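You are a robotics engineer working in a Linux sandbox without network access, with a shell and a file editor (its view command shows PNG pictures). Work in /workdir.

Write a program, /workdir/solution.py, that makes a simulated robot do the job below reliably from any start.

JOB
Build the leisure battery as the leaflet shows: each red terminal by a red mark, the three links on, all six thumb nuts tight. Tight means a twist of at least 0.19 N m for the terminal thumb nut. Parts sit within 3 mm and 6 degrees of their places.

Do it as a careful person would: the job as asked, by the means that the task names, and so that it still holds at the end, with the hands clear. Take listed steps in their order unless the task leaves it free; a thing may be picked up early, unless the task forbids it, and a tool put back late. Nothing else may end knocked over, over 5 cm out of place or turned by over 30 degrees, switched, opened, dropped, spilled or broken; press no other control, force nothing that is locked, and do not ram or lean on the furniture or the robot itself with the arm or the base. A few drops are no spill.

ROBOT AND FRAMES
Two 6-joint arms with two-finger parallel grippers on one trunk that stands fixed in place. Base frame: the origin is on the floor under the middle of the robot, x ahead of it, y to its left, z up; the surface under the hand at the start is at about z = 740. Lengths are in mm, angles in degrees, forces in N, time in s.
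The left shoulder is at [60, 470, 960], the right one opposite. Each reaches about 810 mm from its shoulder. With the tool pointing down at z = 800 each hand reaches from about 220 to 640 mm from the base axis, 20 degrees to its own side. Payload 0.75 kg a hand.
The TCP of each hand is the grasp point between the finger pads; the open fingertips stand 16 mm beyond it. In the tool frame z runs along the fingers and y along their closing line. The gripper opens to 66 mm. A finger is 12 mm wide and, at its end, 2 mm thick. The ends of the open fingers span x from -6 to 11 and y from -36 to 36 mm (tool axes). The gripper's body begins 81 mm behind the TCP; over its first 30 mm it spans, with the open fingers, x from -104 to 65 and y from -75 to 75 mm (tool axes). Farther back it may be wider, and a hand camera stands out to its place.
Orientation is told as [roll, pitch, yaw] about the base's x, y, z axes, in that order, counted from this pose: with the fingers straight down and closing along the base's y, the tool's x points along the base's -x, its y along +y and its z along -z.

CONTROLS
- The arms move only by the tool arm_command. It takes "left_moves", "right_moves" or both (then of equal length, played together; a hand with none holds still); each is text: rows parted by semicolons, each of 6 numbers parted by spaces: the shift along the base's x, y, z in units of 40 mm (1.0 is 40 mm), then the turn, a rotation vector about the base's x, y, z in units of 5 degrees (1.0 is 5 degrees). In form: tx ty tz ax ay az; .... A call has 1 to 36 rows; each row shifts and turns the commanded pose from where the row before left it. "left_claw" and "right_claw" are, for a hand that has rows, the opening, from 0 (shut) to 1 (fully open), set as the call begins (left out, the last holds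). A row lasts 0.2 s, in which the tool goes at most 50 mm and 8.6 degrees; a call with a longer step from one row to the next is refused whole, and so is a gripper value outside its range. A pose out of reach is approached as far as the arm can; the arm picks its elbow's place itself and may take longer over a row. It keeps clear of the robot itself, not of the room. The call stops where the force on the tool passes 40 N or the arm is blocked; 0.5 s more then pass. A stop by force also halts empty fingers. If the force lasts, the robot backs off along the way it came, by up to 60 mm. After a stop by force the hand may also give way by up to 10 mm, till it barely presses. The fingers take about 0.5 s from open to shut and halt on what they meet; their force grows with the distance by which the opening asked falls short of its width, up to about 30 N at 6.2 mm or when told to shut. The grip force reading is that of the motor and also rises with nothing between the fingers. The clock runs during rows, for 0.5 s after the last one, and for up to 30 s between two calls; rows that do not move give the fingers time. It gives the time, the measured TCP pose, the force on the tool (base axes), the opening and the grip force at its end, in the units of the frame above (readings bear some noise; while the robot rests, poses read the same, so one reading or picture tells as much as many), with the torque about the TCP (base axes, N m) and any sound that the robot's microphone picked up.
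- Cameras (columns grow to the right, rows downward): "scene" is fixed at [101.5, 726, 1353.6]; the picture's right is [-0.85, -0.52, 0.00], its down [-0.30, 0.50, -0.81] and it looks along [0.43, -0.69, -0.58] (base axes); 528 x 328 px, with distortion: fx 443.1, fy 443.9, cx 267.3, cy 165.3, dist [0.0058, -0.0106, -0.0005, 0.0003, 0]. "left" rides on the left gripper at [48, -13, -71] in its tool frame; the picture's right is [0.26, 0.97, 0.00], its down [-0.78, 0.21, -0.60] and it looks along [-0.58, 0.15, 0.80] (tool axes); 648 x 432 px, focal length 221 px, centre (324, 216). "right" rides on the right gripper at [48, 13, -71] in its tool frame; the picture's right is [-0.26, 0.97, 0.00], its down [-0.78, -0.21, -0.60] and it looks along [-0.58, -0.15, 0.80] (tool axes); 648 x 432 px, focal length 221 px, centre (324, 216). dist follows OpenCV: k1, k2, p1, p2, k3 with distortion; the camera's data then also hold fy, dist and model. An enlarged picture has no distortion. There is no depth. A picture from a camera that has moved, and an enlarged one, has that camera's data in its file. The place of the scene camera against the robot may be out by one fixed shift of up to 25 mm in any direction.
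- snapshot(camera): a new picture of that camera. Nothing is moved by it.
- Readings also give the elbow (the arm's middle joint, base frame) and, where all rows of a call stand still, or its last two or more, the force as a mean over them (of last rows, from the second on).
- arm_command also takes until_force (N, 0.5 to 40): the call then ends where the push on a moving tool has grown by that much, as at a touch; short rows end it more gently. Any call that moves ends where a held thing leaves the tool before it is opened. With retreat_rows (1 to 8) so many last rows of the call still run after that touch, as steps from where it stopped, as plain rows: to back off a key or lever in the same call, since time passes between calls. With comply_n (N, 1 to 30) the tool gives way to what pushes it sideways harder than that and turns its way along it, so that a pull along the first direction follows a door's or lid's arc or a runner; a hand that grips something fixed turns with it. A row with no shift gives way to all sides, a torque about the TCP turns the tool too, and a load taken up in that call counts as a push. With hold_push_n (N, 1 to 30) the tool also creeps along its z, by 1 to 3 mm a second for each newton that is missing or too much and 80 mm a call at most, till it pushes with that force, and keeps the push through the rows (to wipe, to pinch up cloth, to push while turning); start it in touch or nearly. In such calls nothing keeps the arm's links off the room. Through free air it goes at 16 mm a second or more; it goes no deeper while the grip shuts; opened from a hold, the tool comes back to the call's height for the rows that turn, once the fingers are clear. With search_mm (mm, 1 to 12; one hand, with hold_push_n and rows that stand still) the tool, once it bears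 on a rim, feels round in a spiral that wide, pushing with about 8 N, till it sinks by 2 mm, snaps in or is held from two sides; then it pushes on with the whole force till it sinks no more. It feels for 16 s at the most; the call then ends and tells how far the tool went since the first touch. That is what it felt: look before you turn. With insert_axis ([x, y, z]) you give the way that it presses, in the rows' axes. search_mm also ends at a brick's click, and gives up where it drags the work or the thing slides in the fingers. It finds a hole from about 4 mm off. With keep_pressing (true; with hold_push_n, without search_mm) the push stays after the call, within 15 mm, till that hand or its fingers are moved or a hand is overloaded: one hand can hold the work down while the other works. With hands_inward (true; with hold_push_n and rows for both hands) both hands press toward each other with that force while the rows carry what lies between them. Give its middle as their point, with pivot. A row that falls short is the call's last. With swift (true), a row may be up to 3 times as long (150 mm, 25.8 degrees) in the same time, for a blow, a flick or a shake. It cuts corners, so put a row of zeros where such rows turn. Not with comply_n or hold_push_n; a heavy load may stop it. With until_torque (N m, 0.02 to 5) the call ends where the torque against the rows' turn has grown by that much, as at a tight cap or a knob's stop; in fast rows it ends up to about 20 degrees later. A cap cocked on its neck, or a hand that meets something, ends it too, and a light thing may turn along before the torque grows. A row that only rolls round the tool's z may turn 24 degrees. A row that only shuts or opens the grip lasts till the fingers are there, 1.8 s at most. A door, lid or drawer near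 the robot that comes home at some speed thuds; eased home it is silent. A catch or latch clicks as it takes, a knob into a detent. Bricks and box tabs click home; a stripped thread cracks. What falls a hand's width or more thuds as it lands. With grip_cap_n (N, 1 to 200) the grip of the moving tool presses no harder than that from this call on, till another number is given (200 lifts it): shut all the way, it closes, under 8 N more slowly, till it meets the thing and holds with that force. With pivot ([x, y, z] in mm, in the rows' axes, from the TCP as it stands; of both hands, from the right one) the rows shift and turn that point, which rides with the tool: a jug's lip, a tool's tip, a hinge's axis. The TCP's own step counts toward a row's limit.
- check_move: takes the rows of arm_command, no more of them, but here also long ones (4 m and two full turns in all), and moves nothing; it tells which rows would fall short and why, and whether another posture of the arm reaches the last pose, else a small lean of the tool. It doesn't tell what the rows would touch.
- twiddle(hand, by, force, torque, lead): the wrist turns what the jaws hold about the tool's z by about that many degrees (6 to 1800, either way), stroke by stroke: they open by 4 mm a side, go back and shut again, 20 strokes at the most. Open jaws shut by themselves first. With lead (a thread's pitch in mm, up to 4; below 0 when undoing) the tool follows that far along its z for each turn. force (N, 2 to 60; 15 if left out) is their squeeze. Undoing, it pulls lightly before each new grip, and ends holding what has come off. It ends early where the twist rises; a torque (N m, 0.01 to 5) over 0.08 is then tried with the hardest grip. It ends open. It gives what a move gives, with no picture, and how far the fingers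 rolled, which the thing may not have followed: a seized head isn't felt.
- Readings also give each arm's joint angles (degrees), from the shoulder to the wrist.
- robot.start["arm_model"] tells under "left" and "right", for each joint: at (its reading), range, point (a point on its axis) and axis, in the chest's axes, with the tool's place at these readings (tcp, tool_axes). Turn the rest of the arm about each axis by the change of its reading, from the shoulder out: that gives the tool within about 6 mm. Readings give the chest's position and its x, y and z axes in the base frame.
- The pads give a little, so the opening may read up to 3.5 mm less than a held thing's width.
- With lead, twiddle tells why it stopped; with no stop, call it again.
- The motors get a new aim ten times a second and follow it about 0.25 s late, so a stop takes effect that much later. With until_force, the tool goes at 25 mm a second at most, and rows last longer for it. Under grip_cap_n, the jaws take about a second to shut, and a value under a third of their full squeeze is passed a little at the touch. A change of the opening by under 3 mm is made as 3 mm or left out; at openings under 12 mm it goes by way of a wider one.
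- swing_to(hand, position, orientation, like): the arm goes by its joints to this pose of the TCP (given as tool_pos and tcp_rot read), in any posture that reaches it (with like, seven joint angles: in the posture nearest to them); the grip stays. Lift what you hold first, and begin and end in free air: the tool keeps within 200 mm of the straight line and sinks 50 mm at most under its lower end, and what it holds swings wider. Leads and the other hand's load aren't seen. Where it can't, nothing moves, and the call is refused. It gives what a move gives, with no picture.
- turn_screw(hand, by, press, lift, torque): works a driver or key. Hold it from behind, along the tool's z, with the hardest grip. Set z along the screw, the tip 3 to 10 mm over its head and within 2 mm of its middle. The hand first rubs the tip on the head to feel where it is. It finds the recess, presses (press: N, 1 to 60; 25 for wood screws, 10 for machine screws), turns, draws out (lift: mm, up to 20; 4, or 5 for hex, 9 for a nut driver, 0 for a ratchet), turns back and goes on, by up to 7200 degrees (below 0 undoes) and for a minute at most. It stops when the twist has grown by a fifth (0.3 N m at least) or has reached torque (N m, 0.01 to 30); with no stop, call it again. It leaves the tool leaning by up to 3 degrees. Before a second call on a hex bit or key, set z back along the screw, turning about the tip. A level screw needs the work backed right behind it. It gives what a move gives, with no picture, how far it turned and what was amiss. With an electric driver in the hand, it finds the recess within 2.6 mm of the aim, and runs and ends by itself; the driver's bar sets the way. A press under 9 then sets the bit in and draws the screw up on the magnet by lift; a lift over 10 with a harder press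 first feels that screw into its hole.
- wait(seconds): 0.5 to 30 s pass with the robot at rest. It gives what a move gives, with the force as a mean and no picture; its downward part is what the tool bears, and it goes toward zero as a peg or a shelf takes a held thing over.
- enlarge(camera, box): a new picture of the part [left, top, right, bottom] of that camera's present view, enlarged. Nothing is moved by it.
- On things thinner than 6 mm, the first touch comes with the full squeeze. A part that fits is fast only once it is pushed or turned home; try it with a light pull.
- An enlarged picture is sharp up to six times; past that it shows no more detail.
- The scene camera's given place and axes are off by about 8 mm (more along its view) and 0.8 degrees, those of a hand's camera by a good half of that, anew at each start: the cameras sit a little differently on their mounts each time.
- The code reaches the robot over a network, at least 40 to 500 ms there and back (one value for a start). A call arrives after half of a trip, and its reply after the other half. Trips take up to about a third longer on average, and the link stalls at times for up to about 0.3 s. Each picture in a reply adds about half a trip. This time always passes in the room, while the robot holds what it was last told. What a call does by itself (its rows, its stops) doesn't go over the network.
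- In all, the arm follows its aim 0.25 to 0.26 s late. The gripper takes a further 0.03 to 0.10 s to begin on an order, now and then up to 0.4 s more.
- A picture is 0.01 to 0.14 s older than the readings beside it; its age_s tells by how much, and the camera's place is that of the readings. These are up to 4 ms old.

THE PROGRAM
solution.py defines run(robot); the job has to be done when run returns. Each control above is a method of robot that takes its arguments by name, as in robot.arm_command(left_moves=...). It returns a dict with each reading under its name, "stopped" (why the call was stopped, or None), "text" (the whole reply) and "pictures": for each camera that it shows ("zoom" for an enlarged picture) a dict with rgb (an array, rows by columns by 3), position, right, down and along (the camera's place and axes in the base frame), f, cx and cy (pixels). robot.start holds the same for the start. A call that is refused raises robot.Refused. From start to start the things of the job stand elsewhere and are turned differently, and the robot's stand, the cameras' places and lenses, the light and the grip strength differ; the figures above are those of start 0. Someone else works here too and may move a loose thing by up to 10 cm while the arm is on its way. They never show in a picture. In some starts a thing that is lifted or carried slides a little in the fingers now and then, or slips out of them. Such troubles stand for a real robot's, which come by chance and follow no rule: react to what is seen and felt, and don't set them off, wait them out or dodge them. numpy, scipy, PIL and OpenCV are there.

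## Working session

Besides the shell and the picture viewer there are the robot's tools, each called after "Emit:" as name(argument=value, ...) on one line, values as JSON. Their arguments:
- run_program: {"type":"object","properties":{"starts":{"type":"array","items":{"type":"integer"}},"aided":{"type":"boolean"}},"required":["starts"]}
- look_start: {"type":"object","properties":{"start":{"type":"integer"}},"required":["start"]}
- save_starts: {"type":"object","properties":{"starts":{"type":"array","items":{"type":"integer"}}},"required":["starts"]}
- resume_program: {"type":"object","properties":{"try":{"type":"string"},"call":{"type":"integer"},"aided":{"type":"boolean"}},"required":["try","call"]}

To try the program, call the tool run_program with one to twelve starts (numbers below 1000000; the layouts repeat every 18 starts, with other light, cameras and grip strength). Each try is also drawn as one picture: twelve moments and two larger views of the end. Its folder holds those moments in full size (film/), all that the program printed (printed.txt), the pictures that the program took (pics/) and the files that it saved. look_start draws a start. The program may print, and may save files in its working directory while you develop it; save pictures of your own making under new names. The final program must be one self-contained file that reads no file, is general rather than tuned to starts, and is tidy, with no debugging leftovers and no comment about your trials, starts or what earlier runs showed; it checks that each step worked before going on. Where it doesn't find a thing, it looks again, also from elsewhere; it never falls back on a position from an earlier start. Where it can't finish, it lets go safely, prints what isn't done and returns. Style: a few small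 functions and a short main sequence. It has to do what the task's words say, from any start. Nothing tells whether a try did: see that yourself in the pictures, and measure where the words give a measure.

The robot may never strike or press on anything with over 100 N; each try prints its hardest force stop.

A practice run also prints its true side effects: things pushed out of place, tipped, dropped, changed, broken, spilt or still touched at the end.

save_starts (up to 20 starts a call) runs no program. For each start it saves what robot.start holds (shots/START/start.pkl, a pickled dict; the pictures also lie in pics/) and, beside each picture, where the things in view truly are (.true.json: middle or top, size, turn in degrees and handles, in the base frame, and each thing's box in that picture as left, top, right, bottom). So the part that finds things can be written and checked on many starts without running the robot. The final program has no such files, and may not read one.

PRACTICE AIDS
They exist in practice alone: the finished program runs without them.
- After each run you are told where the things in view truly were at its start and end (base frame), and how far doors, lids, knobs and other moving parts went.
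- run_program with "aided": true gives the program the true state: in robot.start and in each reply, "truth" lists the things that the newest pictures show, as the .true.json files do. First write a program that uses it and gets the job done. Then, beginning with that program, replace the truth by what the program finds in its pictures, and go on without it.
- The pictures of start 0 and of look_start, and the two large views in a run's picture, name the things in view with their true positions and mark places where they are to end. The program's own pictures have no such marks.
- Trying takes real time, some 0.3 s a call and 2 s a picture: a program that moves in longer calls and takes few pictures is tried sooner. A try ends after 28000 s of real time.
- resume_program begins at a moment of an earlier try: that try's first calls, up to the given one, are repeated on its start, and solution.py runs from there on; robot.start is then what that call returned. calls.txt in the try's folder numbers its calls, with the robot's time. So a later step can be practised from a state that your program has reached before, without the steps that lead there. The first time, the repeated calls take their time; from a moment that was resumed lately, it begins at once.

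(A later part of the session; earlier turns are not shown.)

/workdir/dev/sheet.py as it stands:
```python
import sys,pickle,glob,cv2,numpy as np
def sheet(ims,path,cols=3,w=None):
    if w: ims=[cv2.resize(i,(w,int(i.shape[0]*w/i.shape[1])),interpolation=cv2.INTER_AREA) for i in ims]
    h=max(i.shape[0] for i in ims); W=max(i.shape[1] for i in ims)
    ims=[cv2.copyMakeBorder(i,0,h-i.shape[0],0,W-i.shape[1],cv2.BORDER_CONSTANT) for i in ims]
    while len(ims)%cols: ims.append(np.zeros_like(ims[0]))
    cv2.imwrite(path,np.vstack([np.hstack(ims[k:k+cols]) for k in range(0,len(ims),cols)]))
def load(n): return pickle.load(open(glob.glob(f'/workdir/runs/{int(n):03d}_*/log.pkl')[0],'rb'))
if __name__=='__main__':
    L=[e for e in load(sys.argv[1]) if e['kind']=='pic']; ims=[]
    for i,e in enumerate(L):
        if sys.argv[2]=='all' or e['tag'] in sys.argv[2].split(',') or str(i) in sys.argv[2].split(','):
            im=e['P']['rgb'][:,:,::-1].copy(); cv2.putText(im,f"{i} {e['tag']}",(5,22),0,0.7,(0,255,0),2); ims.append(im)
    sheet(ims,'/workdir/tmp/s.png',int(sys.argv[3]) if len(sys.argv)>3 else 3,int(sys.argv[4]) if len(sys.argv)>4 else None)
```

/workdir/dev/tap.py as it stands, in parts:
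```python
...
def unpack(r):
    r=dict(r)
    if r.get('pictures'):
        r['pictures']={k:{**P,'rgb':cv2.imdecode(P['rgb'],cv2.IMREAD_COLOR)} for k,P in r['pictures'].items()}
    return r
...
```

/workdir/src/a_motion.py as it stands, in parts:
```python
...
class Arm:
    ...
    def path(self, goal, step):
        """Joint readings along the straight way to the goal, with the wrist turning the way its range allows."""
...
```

```bash
cd /workdir; cat runs/010*/printed.txt
```

```text
left [ 300.  400. 1080.] err [-2.8  2.8  3.4] [ 0.3 -0.9  0.1  0.1  0.3  0.3] 
right [ 300. -400. 1080.] err [-1.4 -1.2  2. ] [-0.5 -0.4 -0.1  0.4  0.3 -0.6] 
left [ 290.  400. 1060.] err [ 1.2 -2.1  0.7] [-0.4  0.2 -0.3  0.1 -0.1 -0.4] 
left [ 290.  180. 1060.] err [-1.7 -2.9 -7.4] [-0.3  1.   0.2 -0.3 -0.1 -0.2] 
left [ 400.  130. 1040.] err [ 4.2  4.5 -2.1] [ 0.6  0.1  0.2  0.3 -0.   0.5] 
left [ 420.  170. 1040.] err [-1.4 -3.3  2.9] [-0.4 -0.3 -0.1  0.1 -0.4 -0.6] 
left [ 450.  380. 1060.] err [-0.5  1.4  2.3] [ 0.5 -0.3 -0.1 -0.7  0.2  0.8] 
left [ 300.  400. 1080.] err [-1.9 -0.4  3.7] [-0.3 -0.6 -0.2  0.   0.3 -0.6] 
right [ 290. -400. 1060.] err [2.7 0.8 1.6] [ 0.2  0.1 -0.4 -0.2 -0.4  0.5] 
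right [ 290. -180. 1060.] err [-2.3  3.  -8. ] [ 0.4  1.   0.3  0.3 -0.   0.3] 
right [ 400. -130. 1040.] err [ 4.2 -4.5 -1.6] [-0.6 -0.   0.4 -0.4 -0.3 -0.6] 
right [ 420. -170. 1040.] err [-1.1  3.6  3.2] [ 0.2  0.2 -0.9  0.5  0.6  0. ] 
right [ 450. -380. 1060.] err [-1.1 -2.5  1. ] [-0.3 -0.3  0.2 -0.1  0.2 -0.1] 
right [ 300. -400. 1080.] err [-1.4  0.5  2.3] [ 0.2 -0.9  0.3 -0.  -0.5  0.5] 
left [497.6 184.6 905.9] err [ -1.2   1.3 -12.6] [ 0.1  1.3  0.2 -0.1 -0.1  0.4] 
left [317.5  30.8 895. ] err [-0.4 -1.2  0. ] [-0.2  0.2 -0.3  0.2  0.1 -0.3] 
left [324.4  31.7 895. ] err [ 3.1  1.5 -0.1] [ 0.5  0.2 -0.3 -0.2  0.3  0.1] 
left [481.4 202.4 895. ] err [-0.1  0.9  1.1] [-0.3 -0.4  0.5  1.1 -0.4 -0.3] 
left [324.  229.6 932.8] err [-1.1 -3.2  3.2] [ 0.  -0.6  0.1 -1.1 -0.5  0.2] 
left [342.7  30.8 895. ] err [-0.8  2.6 -7.5] [-0.1  0.5  0.6  0.4 -0.2  0.1] 
left [345.3 249.6 947.6] err [ 1.1 -0.2  6. ] [ 0.3 -0.8 -0.2 -0.5  0.1  0. ] 
left [ 300.  400. 1080.] err [-1.   1.9  2.6] [-0.3 -0.3 -0.2  0.8  0.5  0.1] 
right [ 510.  -269.1  895. ] err [ -1.1   1.  -11. ] [ 0.1  1.4 -0.1  0.2 -0.1 -0.5] 
right [ 327.2 -252.6  895. ] err [3.9 0.4 3.2] [ 0.1 -0.3 -0.4 -0.9 -0.2  0.5] 
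right [ 320.6 -230.   895. ] err [-2.4 -0.7 -3.6] [-0.3  0.5  0.1  1.   0.4 -0.7] 
right [ 484.7 -263.2  895. ] err [ 0.5 -2.6 -0.3] [ 0.   0.3 -0.5 -0.8  0.8  0.4] 
right [ 424.1 -187.3  895. ] err [-1.3  5.1  0.2] [ 0.4 -0.2  0.3  0.4 -1.   0.5] 
right [392.6 -91.5 895. ] err [ 3.2 -3.6 -0.6] [-0.4  0.1 -0.1 -0.3  0.3 -0.5] 
right [ 312.5 -235.5  895. ] err [0.8 1.2 3.5] [-0.  -0.4 -0.2  0.2  0.1  0.2] 
right [ 300. -400. 1080.] err [-2.1 -0.6  1.3] [ 0.2 -0.7  0.3 -0.2 -0.1  0.1] 
left [ 300.  400. 1080.] err [0.2 3.1 3.6] [ 0.6 -0.3 -0.5  0.1  0.4  0.8] 
right [ 300. -400. 1080.] err [-1.7  0.5  2.9] [ 0.3 -0.4 -0.2 -0.1  0.4  0.5] 
left [ 290.  400. 1060.] err [ 0.8 -0.4  1.4] [ 0.1 -0.3 -0.  -0.1 -0.3 -0.2] 
left [ 290.  180. 1060.] err [-6.  -1.2 -9.1] [-1.   0.4  1.3  0.3 -0.3 -0.8] 
left [ 400.  130. 1040.] err [ 4.1  1.8 -2.3] [ 0.7  0.7 -0.6 -0.5  0.3  0.5] 
left [ 420.  170. 1040.] err [ 0.3 -2.8  3.3] [-0.2 -0.2 -0.3  0.1 -0.4 -0.1] 
left [ 450.  380. 1060.] err [-1.7 -1.3  0.7] [-0.  -0.2  0.1 -0.4  0.2 -0. ] 
left [ 300.  400. 1080.] err [-3.9  1.6  5.8] [-0.1 -1.1 -0.2  0.2  0.6 -0.4] 
right [ 290. -400. 1060.] err [ 2.8 -0.4  2.1] [-0.   0.1 -0.4 -0.3 -0.3 -0.2] 
right [ 290. -180. 1060.] err [ 0.3  3.1 -9.4] [ 0.   1.2  0.2  0.4 -0.4  0. ] 
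right [ 400. -130. 1040.] err [ 2.  -4.6 -2. ] [-0.5 -0.2  0.7 -0.2 -0.2 -0.5] 
right [ 420. -170. 1040.] err [0.4 2.1 4.5] [ 0.1 -0.  -0.8  0.2  0.3  0.2] 
right [ 450. -380. 1060.] err [-1.6  3.5  2.3] [ 0.6 -0.1 -0.3 -0.1  0.4  0.3] 
right [ 300. -400. 1080.] err [-2.7  1.1  2. ] [ 0.3 -0.8  0.3  0.1 -0.1  0.8] 
left [356.3 101.3 895. ] err [ -1.5   0.4 -13.5] [-0.2  1.1  0.8  0.3 -1.3  0.2] 
left [341.7  84.6 895. ] err [1.6 1.1 0.3] [ 0.4  0.3 -0.6 -0.4  0.7  0.6] 
left [357.6  86.5 895. ] err [ 2.5  1.1 -0.2] [ 0.1  0.2 -0.3  0.6  0.1 -0.3] 
left [338.8  89.6 895. ] err [-2.2 -3.   1.1] [-0.2 -0.1 -0.  -0.5 -0.2 -0. ] 
left [347.4  96.4 915.2] err [1.  3.9 0. ] [ 0.2 -0.4  0.6  0.6 -0.1 -0. ] 
left [336.6  75.2 913.2] err [-1.1 -1.2 -0.9] [-0.   0.5 -0.7 -0.4  0.8  0.2] 
left [351.3  88.8 895. ] err [ 2.5  0.6 -0.5] [ 0.2 -0.2  0.4  0.3 -0.8 -0.1] 
left [ 300.  400. 1080.] err [ 1.2 -1.5  6.2] [-0.  -0.4 -0.9 -0.3  0.1  0.4] 
right [ 425.2 -236.4  895. ] err [ 2.4 -5.8 -7.3] [-0.5  0.7  0.4 -0.7 -0.6 -0.9] 
right [ 311.7 -240.3  895. ] err [0.9 2.1 2.2] [-0.2 -0.2 -0.2  0.7 -0.1 -0.2] 
right [330.  -15.5 895. ] err [ 1.2 -1.8 -9.3] [-0.   1.1 -0.2 -0.6  0.1 -0.1] 
right [352.8 -31.1 895. ] err [-0.9 -0.2 -1.1] [-0.1 -0.   0.3  0.3 -0.2  0.4] 
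right [ 293.3 -136.5  895. ] err [2.6 1.1 5.4] [-0.  -0.6 -0.2 -0.4 -0.2 -0.4] 
right [ 463.8 -142.3  895. ] err [-0.9 -0.2 -4.4] [-0.2  0.9 -0.8  0.7  1.  -0.1] 
right [ 323.8 -242.1  895. ] err [ 0.7  1.9 -0.3] [ 0.5 -0.2  0.4 -0.7 -1.1  0.1] 
right [ 300. -400. 1080.] err [-7.4 -1.2  4.5] [-0.2 -1.8  0.7  0.5  0.4  0.3] 
```

```bash
cd /workdir; sed -i "s/        e=A.pose\[:3,3\]-T\[:3,3\]; print.*/        robot.note(tag='move',side=A.side,aim=A.aim,joints=A.joints,slack=A.slack)/" solution.py; grep -n "tag='move'" solution.py
```

```text
14:        robot.note(tag='move',side=A.side,aim=A.aim,joints=A.joints,slack=A.slack)
```

Emit:
run_program(starts=[3,5,7,11,12,13,15], aided=true)

```text
start 3: the program ran to its end; ended at 107 s after 79 calls; force stops 0; side effects: none; picture: runs/011_start3/film.png
truly, at the start (base frame, mm): cell case middle [446.0, 179.0, 764.0], turned -104.0 degrees; minus end cell middle [266.0, 216.0, 791.0], turned 9.0 degrees; link cell middle [394.0, 456.0, 789.0], turned -115.0 degrees; link cell middle [240.0, 325.0, 789.0], turned -180.0 degrees; plus end cell middle [479.0, 351.0, 791.0], turned -85.0 degrees; copper cell link middle [317.0, 8.0, 746.0], turned -6.0 degrees; copper cell link middle [388.0, -45.0, 746.0], turned -92.0 degrees; copper cell link middle [495.0, 8.0, 746.0], turned 162.0 degrees; terminal thumb nut middle [272.0, -111.0, 751.0], turned 47.0 degrees; terminal thumb nut middle [293.0, -40.0, 751.0], turned 46.0 degrees; terminal thumb nut middle [386.0, -194.0, 751.0], turned 77.0 degrees; terminal thumb nut middle [431.0, -91.0, 751.0], turned 22.0 degrees; terminal thumb nut middle [506.0, -111.0, 751.0], turned -11.0 degrees; terminal thumb nut middle [563.0, 4.0, 751.0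], turned -59.0 degrees; large burner lid middle [330.0, -290.0, 747.0], turned -90.0 degrees; pan support middle [465.0, -340.0, 764.0], turned -95.0 degrees
truly, at the end (base frame, mm): cell case middle [446.0, 179.0, 764.0], turned -104.0 degrees; minus end cell middle [266.0, 216.0, 791.0], turned 9.0 degrees; link cell middle [394.0, 456.0, 789.0], turned -115.0 degrees; link cell middle [240.0, 325.0, 789.0], turned -180.0 degrees; plus end cell middle [479.0, 351.0, 791.0], turned -85.0 degrees; copper cell link middle [317.0, 8.0, 746.0], turned -6.0 degrees; copper cell link middle [388.0, -45.0, 746.0], turned -92.0 degrees; copper cell link middle [495.0, 8.0, 746.0], turned 162.0 degrees; terminal thumb nut middle [272.0, -111.0, 751.0], turned 47.0 degrees; terminal thumb nut middle [293.0, -40.0, 751.0], turned 46.0 degrees; terminal thumb nut middle [386.0, -194.0, 751.0], turned 77.0 degrees; terminal thumb nut middle [431.0, -91.0, 751.0], turned 22.0 degrees; terminal thumb nut middle [506.0, -111.0, 751.0], turned -11.0 degrees; terminal thumb nut middle [563.0, 4.0, 751.0], turned -59.0 degrees; small burner crown middle [316.0, -377.0, 750.0], turned -130.0 degrees; large burner lid middle [330.0, -290.0, 747.0], turned -90.0 degrees

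start 5: the program ran to its end; ended at 153 s after 82 calls; force stops 0; side effects: none; picture: runs/011_start5/film.png
truly, at the start (base frame, mm): cell case middle [500.0, 233.0, 764.0], turned -78.0 degrees; minus end cell middle [430.0, 565.0, 791.0], turned -95.0 degrees; link cell middle [342.0, 462.0, 789.0], turned -118.0 degrees; link cell middle [341.0, 284.0, 789.0], turned -36.0 degrees; plus end cell middle [603.0, 540.0, 791.0], turned -11.0 degrees; copper cell link middle [349.0, 178.0, 746.0], turned -52.0 degrees; copper cell link middle [479.0, 47.0, 746.0], turned -95.0 degrees; copper cell link middle [545.0, 8.0, 746.0], turned -105.0 degrees; terminal thumb nut middle [267.0, -125.0, 751.0], turned -123.0 degrees; terminal thumb nut middle [333.0, -85.0, 751.0], turned -7.0 degrees; terminal thumb nut middle [363.0, 5.0, 751.0], turned -109.0 degrees; terminal thumb nut middle [415.0, -13.0, 751.0], turned -55.0 degrees; terminal thumb nut middle [525.0, -141.0, 751.0], turned 28.0 degrees; terminal thumb nut middle [488.0, -23.0, 751.0], turned 12.0 degrees; large burner lid middle [380.0, -240.0, 747.0], turned -90.0 degrees; small burner crown middle [366.0, -327.0, 750.0], turned -130.0 degrees
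truly, at the end (base frame, mm): cell case middle [500.0, 233.0, 764.0], turned -78.0 degrees; minus end cell middle [430.0, 565.0, 791.0], turned -95.0 degrees; link cell middle [342.0, 462.0, 789.0], turned -118.0 degrees; link cell middle [341.0, 284.0, 789.0], turned -36.0 degrees; plus end cell middle [603.0, 540.0, 791.0], turned -11.0 degrees; copper cell link middle [349.0, 178.0, 746.0], turned -52.0 degrees; copper cell link middle [479.0, 47.0, 746.0], turned -95.0 degrees; copper cell link middle [545.0, 8.0, 746.0], turned -105.0 degrees; terminal thumb nut middle [267.0, -125.0, 751.0], turned -123.0 degrees; terminal thumb nut middle [333.0, -85.0, 751.0], turned -7.0 degrees; terminal thumb nut middle [363.0, 5.0, 751.0], turned -109.0 degrees; terminal thumb nut middle [415.0, -13.0, 751.0], turned -55.0 degrees; terminal thumb nut middle [525.0, -141.0, 751.0], turned 28.0 degrees; terminal thumb nut middle [488.0, -23.0, 751.0], turned 12.0 degrees; small burner crown middle [366.0, -327.0, 750.0], turned -130.0 degrees; large burner lid middle [380.0, -240.0, 747.0], turned -90.0 degrees

start 7: the program ran to its end; ended at 117 s after 78 calls; force stops 0; side effects: none; picture: runs/011_start7/film.png
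truly, at the start (base frame, mm): cell case middle [491.0, 62.0, 764.0], turned 99.0 degrees; minus end cell middle [390.0, 352.0, 791.0], turned -22.0 degrees; link cell middle [297.0, 10.0, 789.0], turned -162.0 degrees; link cell middle [286.0, 247.0, 789.0], turned -146.0 degrees; plus end cell middle [534.0, 344.0, 791.0], turned 166.0 degrees; copper cell link middle [368.0, -152.0, 746.0], turned 86.0 degrees; copper cell link middle [421.0, -116.0, 746.0], turned 100.0 degrees; copper cell link middle [528.0, -148.0, 746.0], turned -87.0 degrees; terminal thumb nut middle [419.0, -291.0, 751.0], turned 128.0 degrees; terminal thumb nut middle [317.0, -185.0, 751.0], turned -33.0 degrees; terminal thumb nut middle [453.0, -353.0, 751.0], turned 43.0 degrees; terminal thumb nut middle [470.0, -233.0, 751.0], turned 162.0 degrees; terminal thumb nut middle [596.0, -241.0, 751.0], turned -106.0 degrees; terminal thumb nut middle [520.0, -218.0, 751.0], turned -63.0 degrees; large burner lid middle [380.0, -440.0, 747.0], turned -90.0 degrees
truly, at the end (base frame, mm): cell case middle [491.0, 62.0, 764.0], turned 99.0 degrees; minus end cell middle [390.0, 352.0, 791.0], turned -22.0 degrees; link cell middle [297.0, 10.0, 789.0], turned -162.0 degrees; link cell middle [286.0, 247.0, 789.0], turned -146.0 degrees; plus end cell middle [534.0, 344.0, 791.0], turned 166.0 degrees; copper cell link middle [368.0, -152.0, 746.0], turned 86.0 degrees; copper cell link middle [421.0, -116.0, 746.0], turned 100.0 degrees; copper cell link middle [528.0, -148.0, 746.0], turned -87.0 degrees; terminal thumb nut middle [419.0, -291.0, 751.0], turned 128.0 degrees; terminal thumb nut middle [317.0, -185.0, 751.0], turned -33.0 degrees; terminal thumb nut middle [453.0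, -353.0, 751.0], turned 43.0 degrees; terminal thumb nut middle [470.0, -233.0, 751.0], turned 162.0 degrees; terminal thumb nut middle [596.0, -241.0, 751.0], turned -106.0 degrees; terminal thumb nut middle [520.0, -218.0, 751.0], turned -63.0 degrees; large burner lid middle [380.0, -440.0, 747.0], turned -90.0 degrees; small burner crown middle [366.0, -527.0, 750.0], turned -130.0 degrees

start 11: the program ran to its end; ended at 90 s after 79 calls; force stops 0; side effects: none; picture: runs/011_start11/film.png
truly, at the start (base frame, mm): cell case middle [387.0, -23.0, 764.0], turned -84.0 degrees; minus end cell middle [330.0, 251.0, 791.0], turned 14.0 degrees; link cell middle [198.0, -75.0, 789.0], turned 0.0 degrees; link cell middle [535.0, 261.0, 789.0], turned 111.0 degrees; plus end cell middle [528.0, 357.0, 791.0], turned 103.0 degrees; copper cell link middle [258.0, -89.0, 746.0], turned 55.0 degrees; copper cell link middle [363.0, -220.0, 746.0], turned -79.0 degrees; copper cell link middle [455.0, -188.0, 746.0], turned 41.0 degrees; terminal thumb nut middle [321.0, -422.0, 751.0], turned 171.0 degrees; terminal thumb nut middle [207.0, -298.0, 751.0], turned -9.0 degrees; terminal thumb nut middle [277.0, -274.0, 751.0], turned 136.0 degrees; terminal thumb nut middle [312.0, -222.0, 751.0], turned 150.0 degrees; terminal thumb nut middle [496.0, -343.0, 751.0], turned -142.0 degrees; terminal thumb nut middle [327.0, -322.0, 751.0], turned 10.0 degrees; pan support middle [415.0, -540.0, 764.0], turned -95.0 degrees; large burner lid middle [280.0, -490.0, 747.0], turned -90.0 degrees
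truly, at the end (base frame, mm): cell case middle [387.0, -23.0, 764.0], turned -84.0 degrees; minus end cell middle [330.0, 251.0, 791.0], turned 14.0 degrees; link cell middle [198.0, -75.0, 789.0], turned 0.0 degrees; link cell middle [535.0, 261.0, 789.0], turned 111.0 degrees; plus end cell middle [528.0, 357.0, 791.0], turned 103.0 degrees; copper cell link middle [258.0, -89.0, 746.0], turned 55.0 degrees; copper cell link middle [363.0, -220.0, 746.0], turned -79.0 degrees; copper cell link middle [455.0, -188.0, 746.0], turned 41.0 degrees; terminal thumb nut middle [321.0, -422.0, 751.0], turned 171.0 degrees; terminal thumb nut middle [207.0, -298.0, 751.0], turned -9.0 degrees; terminal thumb nut middle [277.0, -274.0, 751.0], turned 136.0 degrees; terminal thumb nut middle [312.0, -222.0, 751.0], turned 150.0 degrees; terminal thumb nut middle [496.0, -343.0, 751.0], turned -142.0 degrees; terminal thumb nut middle [327.0, -322.0, 751.0], turned 10.0 degrees; large burner lid middle [280.0, -490.0, 747.0], turned -90.0 degrees; pan support middle [415.0, -540.0, 764.0], turned -95.0 degrees

start 12: the program ran to its end; ended at 130 s after 79 calls; force stops 0; side effects: none; picture: runs/011_start12/film.png
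truly, at the start (base frame, mm): cell case middle [495.0, -35.0, 764.0], turned -88.0 degrees; minus end cell middle [565.0, 327.0, 791.0], turned -59.0 degrees; link cell middle [327.0, 289.0, 789.0], turned 90.0 degrees; link cell middle [537.0, 205.0, 789.0], turned 78.0 degrees; plus end cell middle [340.0, 106.0, 791.0], turned -143.0 degrees; copper cell link middle [341.0, -132.0, 746.0], turned 56.0 degrees; copper cell link middle [542.0, -219.0, 746.0], turned 84.0 degrees; copper cell link middle [606.0, -128.0, 746.0], turned 109.0 degrees; terminal thumb nut middle [272.0, -239.0, 751.0], turned -80.0 degrees; terminal thumb nut middle [390.0, -288.0, 751.0], turned -42.0 degrees; terminal thumb nut middle [471.0, -369.0, 751.0], turned 59.0 degrees; terminal thumb nut middle [420.0, -191.0, 751.0], turned -106.0 degrees; terminal thumb nut middle [652.0, -254.0, 751.0], turned 134.0 degrees; terminal thumb nut middle [439.0, -271.0, 751.0], turned 111.0 degrees; battery leaflet middle [744.0, 57.0, 873.0], turned -91.0 degrees; large burner lid middle [380.0, -490.0, 747.0], turned -90.0 degrees
truly, at the end (base frame, mm): cell case middle [495.0, -35.0, 764.0], turned -88.0 degrees; minus end cell middle [565.0, 327.0, 791.0], turned -59.0 degrees; link cell middle [327.0, 289.0, 789.0], turned 90.0 degrees; link cell middle [537.0, 205.0, 789.0], turned 78.0 degrees; plus end cell middle [340.0, 106.0, 791.0], turned -143.0 degrees; copper cell link middle [341.0, -132.0, 746.0], turned 56.0 degrees; copper cell link middle [606.0, -128.0, 746.0], turned 109.0 degrees; terminal thumb nut middle [272.0, -239.0, 751.0], turned -80.0 degrees; terminal thumb nut middle [390.0, -288.0, 751.0], turned -42.0 degrees; terminal thumb nut middle [471.0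, -369.0, 751.0], turned 59.0 degrees; terminal thumb nut middle [420.0, -191.0, 751.0], turned -106.0 degrees; terminal thumb nut middle [652.0, -254.0, 751.0], turned 134.0 degrees; terminal thumb nut middle [439.0, -271.0, 751.0], turned 111.0 degrees; large burner lid middle [380.0, -490.0, 747.0], turned -90.0 degrees; small burner crown middle [366.0, -577.0, 750.0], turned -130.0 degrees; pan support middle [515.0, -540.0, 764.0], turned -95.0 degrees

start 13: the program ran to its end; ended at 110 s after 78 calls; force stops 0; side effects: none; picture: runs/011_start13/film.png
truly, at the start (base frame, mm): cell case middle [517.0, 28.0, 764.0], turned -103.0 degrees; minus end cell middle [270.0, 338.0, 791.0], turned 3.0 degrees; link cell middle [316.0, 105.0, 789.0], turned -67.0 degrees; link cell middle [431.0, 233.0, 789.0], turned -35.0 degrees; plus end cell middle [602.0, 331.0, 791.0], turned 59.0 degrees; copper cell link middle [279.0, -83.0, 746.0], turned -8.0 degrees; copper cell link middle [419.0, -165.0, 746.0], turned -89.0 degrees; copper cell link middle [571.0, -201.0, 746.0], turned -31.0 degrees; terminal thumb nut middle [399.0, -334.0, 751.0], turned -109.0 degrees; terminal thumb nut middle [287.0, -186.0, 751.0], turned 46.0 degrees; terminal thumb nut middle [452.0, -314.0, 751.0], turned -101.0 degrees; terminal thumb nut middle [421.0, -230.0, 751.0], turned -115.0 degrees; terminal thumb nut middle [380.0, -282.0, 751.0], turned 28.0 degrees; terminal thumb nut middle [499.0, -285.0, 751.0], turned 25.0 degrees; large burner lid middle [380.0, -440.0, 747.0], turned -90.0 degrees; pan support middle [515.0, -490.0, 764.0], turned -95.0 degrees
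truly, at the end (base frame, mm): cell case middle [517.0, 28.0, 764.0], turned -103.0 degrees; minus end cell middle [270.0, 338.0, 791.0], turned 3.0 degrees; link cell middle [316.0, 105.0, 789.0], turned -67.0 degrees; link cell middle [431.0, 233.0, 789.0], turned -35.0 degrees; plus end cell middle [602.0, 331.0, 791.0], turned 59.0 degrees; copper cell link middle [279.0, -83.0, 746.0], turned -8.0 degrees; copper cell link middle [419.0, -165.0, 746.0], turned -89.0 degrees; copper cell link middle [571.0, -201.0, 746.0], turned -31.0 degrees; terminal thumb nut middle [399.0, -334.0, 751.0], turned -109.0 degrees; terminal thumb nut middle [287.0, -186.0, 751.0], turned 46.0 degrees; terminal thumb nut middle [452.0, -314.0, 751.0], turned -101.0 degrees; terminal thumb nut middle [421.0, -230.0, 751.0], turned -115.0 degrees; terminal thumb nut middle [380.0, -282.0, 751.0], turned 28.0 degrees; terminal thumb nut middle [499.0, -285.0, 751.0], turned 25.0 degrees; large burner lid middle [380.0, -440.0, 747.0], turned -90.0 degrees; small burner crown middle [366.0, -527.0, 750.0], turned -130.0 degrees

start 15: the program ran to its end; ended at 97 s after 78 calls; force stops 0; side effects: none; picture: runs/011_start15/film.png
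truly, at the start (base frame, mm): cell case middle [426.0, 100.0, 764.0], turned 92.0 degrees; minus end cell middle [488.0, 404.0, 791.0], turned -111.0 degrees; link cell middle [627.0, 428.0, 789.0], turned 119.0 degrees; link cell middle [361.0, 296.0, 789.0], turned 19.0 degrees; plus end cell middle [593.0, 141.0, 791.0], turned 42.0 degrees; copper cell link middle [436.0, -87.0, 746.0], turned 141.0 degrees; copper cell link middle [507.0, -150.0, 746.0], turned -96.0 degrees; copper cell link middle [548.0, -55.0, 746.0], turned -26.0 degrees; terminal thumb nut middle [411.0, -172.0, 751.0], turned -7.0 degrees; terminal thumb nut middle [411.0, -241.0, 751.0], turned 98.0 degrees; terminal thumb nut middle [386.0, -290.0, 751.0], turned 6.0 degrees; terminal thumb nut middle [504.0, -220.0, 751.0], turned 61.0 degrees; terminal thumb nut middle [590.0, -287.0, 751.0], turned -146.0 degrees; terminal thumb nut middle [649.0, -179.0, 751.0], turned -146.0 degrees; large burner lid middle [430.0, -390.0, 747.0], turned -90.0 degrees; small burner crown middle [416.0, -477.0, 750.0], turned -130.0 degrees
truly, at the end (base frame, mm): cell case middle [426.0, 100.0, 764.0], turned 92.0 degrees; minus end cell middle [488.0, 404.0, 791.0], turned -111.0 degrees; link cell middle [627.0, 428.0, 789.0], turned 119.0 degrees; link cell middle [361.0, 296.0, 789.0], turned 19.0 degrees; plus end cell middle [593.0, 141.0, 791.0], turned 42.0 degrees; copper cell link middle [436.0, -87.0, 746.0], turned 141.0 degrees; copper cell link middle [507.0, -150.0, 746.0], turned -96.0 degrees; copper cell link middle [548.0, -55.0, 746.0], turned -26.0 degrees; terminal thumb nut middle [411.0, -172.0, 751.0], turned -7.0 degrees; terminal thumb nut middle [411.0, -241.0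, 751.0], turned 98.0 degrees; terminal thumb nut middle [386.0, -290.0, 751.0], turned 6.0 degrees; terminal thumb nut middle [504.0, -220.0, 751.0], turned 61.0 degrees; terminal thumb nut middle [590.0, -287.0, 751.0], turned -146.0 degrees; terminal thumb nut middle [649.0, -179.0, 751.0], turned -146.0 degrees; large burner lid middle [430.0, -390.0, 747.0], turned -90.0 degrees; small burner crown middle [416.0, -477.0, 750.0], turned -130.0 degrees
```

```bash
cd /workdir; cat > dev/data.py <<'E'
import sys,pickle,glob,cv2,numpy as np
sys.path[:0]=['/workdir/dev','/workdir/src']
from tap import unpack
from sheet import sheet
np.set_printoptions(precision=2, suppress=True, linewidth=170)
def recs(d):
    out=[]
    with open(d+'/tap.pkl','rb') as f:
        while True:
            try: out.append(pickle.load(f))
            except (EOFError,pickle.UnpicklingError): return out
SETS=sorted(glob.glob('/workdir/runs/01[01]_*'),key=lambda d:int(d.split('start')[1]))
def shots(d):
    R=recs(d); out=[]; note=None
    for name,k,r in R:
        if name=='note' and k['tag'] in('survey','close'): note=k
        if name in('snapshot','enlarge'):
            out.append(dict(note,P=list(unpack(r)['pictures'].values())[0],zoom=name=='enlarge'))
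    return R[0][2],out,R[-1][1]['things']
E
python3 - <<'E'
import sys; sys.path.insert(0,'/workdir/dev')
from data import *
st,S,T=shots(SETS[3])
sheet([s['P']['rgb'][:,:,::-1] for s in S if s['tag']=='survey'],'/workdir/tmp/s.png',4,490)
# sag model
rows=[]
from a_motion import *
for d in SETS:
    R=recs(d); M=[k for n,k,r in R if n=='note' and k['tag']=='move']
    for side in('left','right'):
        m=[k for k in M if k['side']==side]
        if not m: continue
        q=np.array([k['joints'] for k in m]); lag=np.array([k['aim']-k['joints'] for k in m]); s=np.array([k['slack'] for k in m])
        r=np.radians(q); el=300*np.sin(r[:,1])+60*np.cos(r[:,1]); fo=300*np.cos(r[:,1]+r[:,2]); ha=200*np.cos(r[:,1]+r[:,2]+r[:,4])
        rows.append((lag,s,el,fo,ha,q))
lag,s,el,fo,ha,q=[np.concatenate(x) for x in zip(*rows)]
for j in range(6):
    A=np.c_[np.ones(len(s)),s[:,j],el/100,fo/100,ha/100,np.cos(np.radians(q[:,5])),np.sin(np.radians(q[:,5])),s[:,j]*(el+fo-400)/100]
    c=np.linalg.lstsq(A,lag[:,j],rcond=None)[0]; print(j,c,(lag[:,j]-A@c).std())
E
```

```text
0 [ 0.61  0.14  0.02 -0.24  0.02  0.02 -0.02 -0.04] 0.2617610727432372
1 [ 0.23  0.73 -0.31 -0.2   0.09  0.01 -0.08  0.13] 0.2706267514384461
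2 [-0.05  0.49 -0.07 -0.06 -0.34 -0.04  0.05  0.05] 0.40734275894994304
3 [ 0.11  0.08 -0.01 -0.02  0.02 -0.    0.02 -0.01] 0.22673662917093937
4 [-1.41  0.22  0.04  0.38  0.02  0.1  -0.01  0.02] 0.36727533127430206
5 [ 0.5   0.12  0.02 -0.18 -0.02 -0.03  0.01 -0.01] 0.32419904335125427
```

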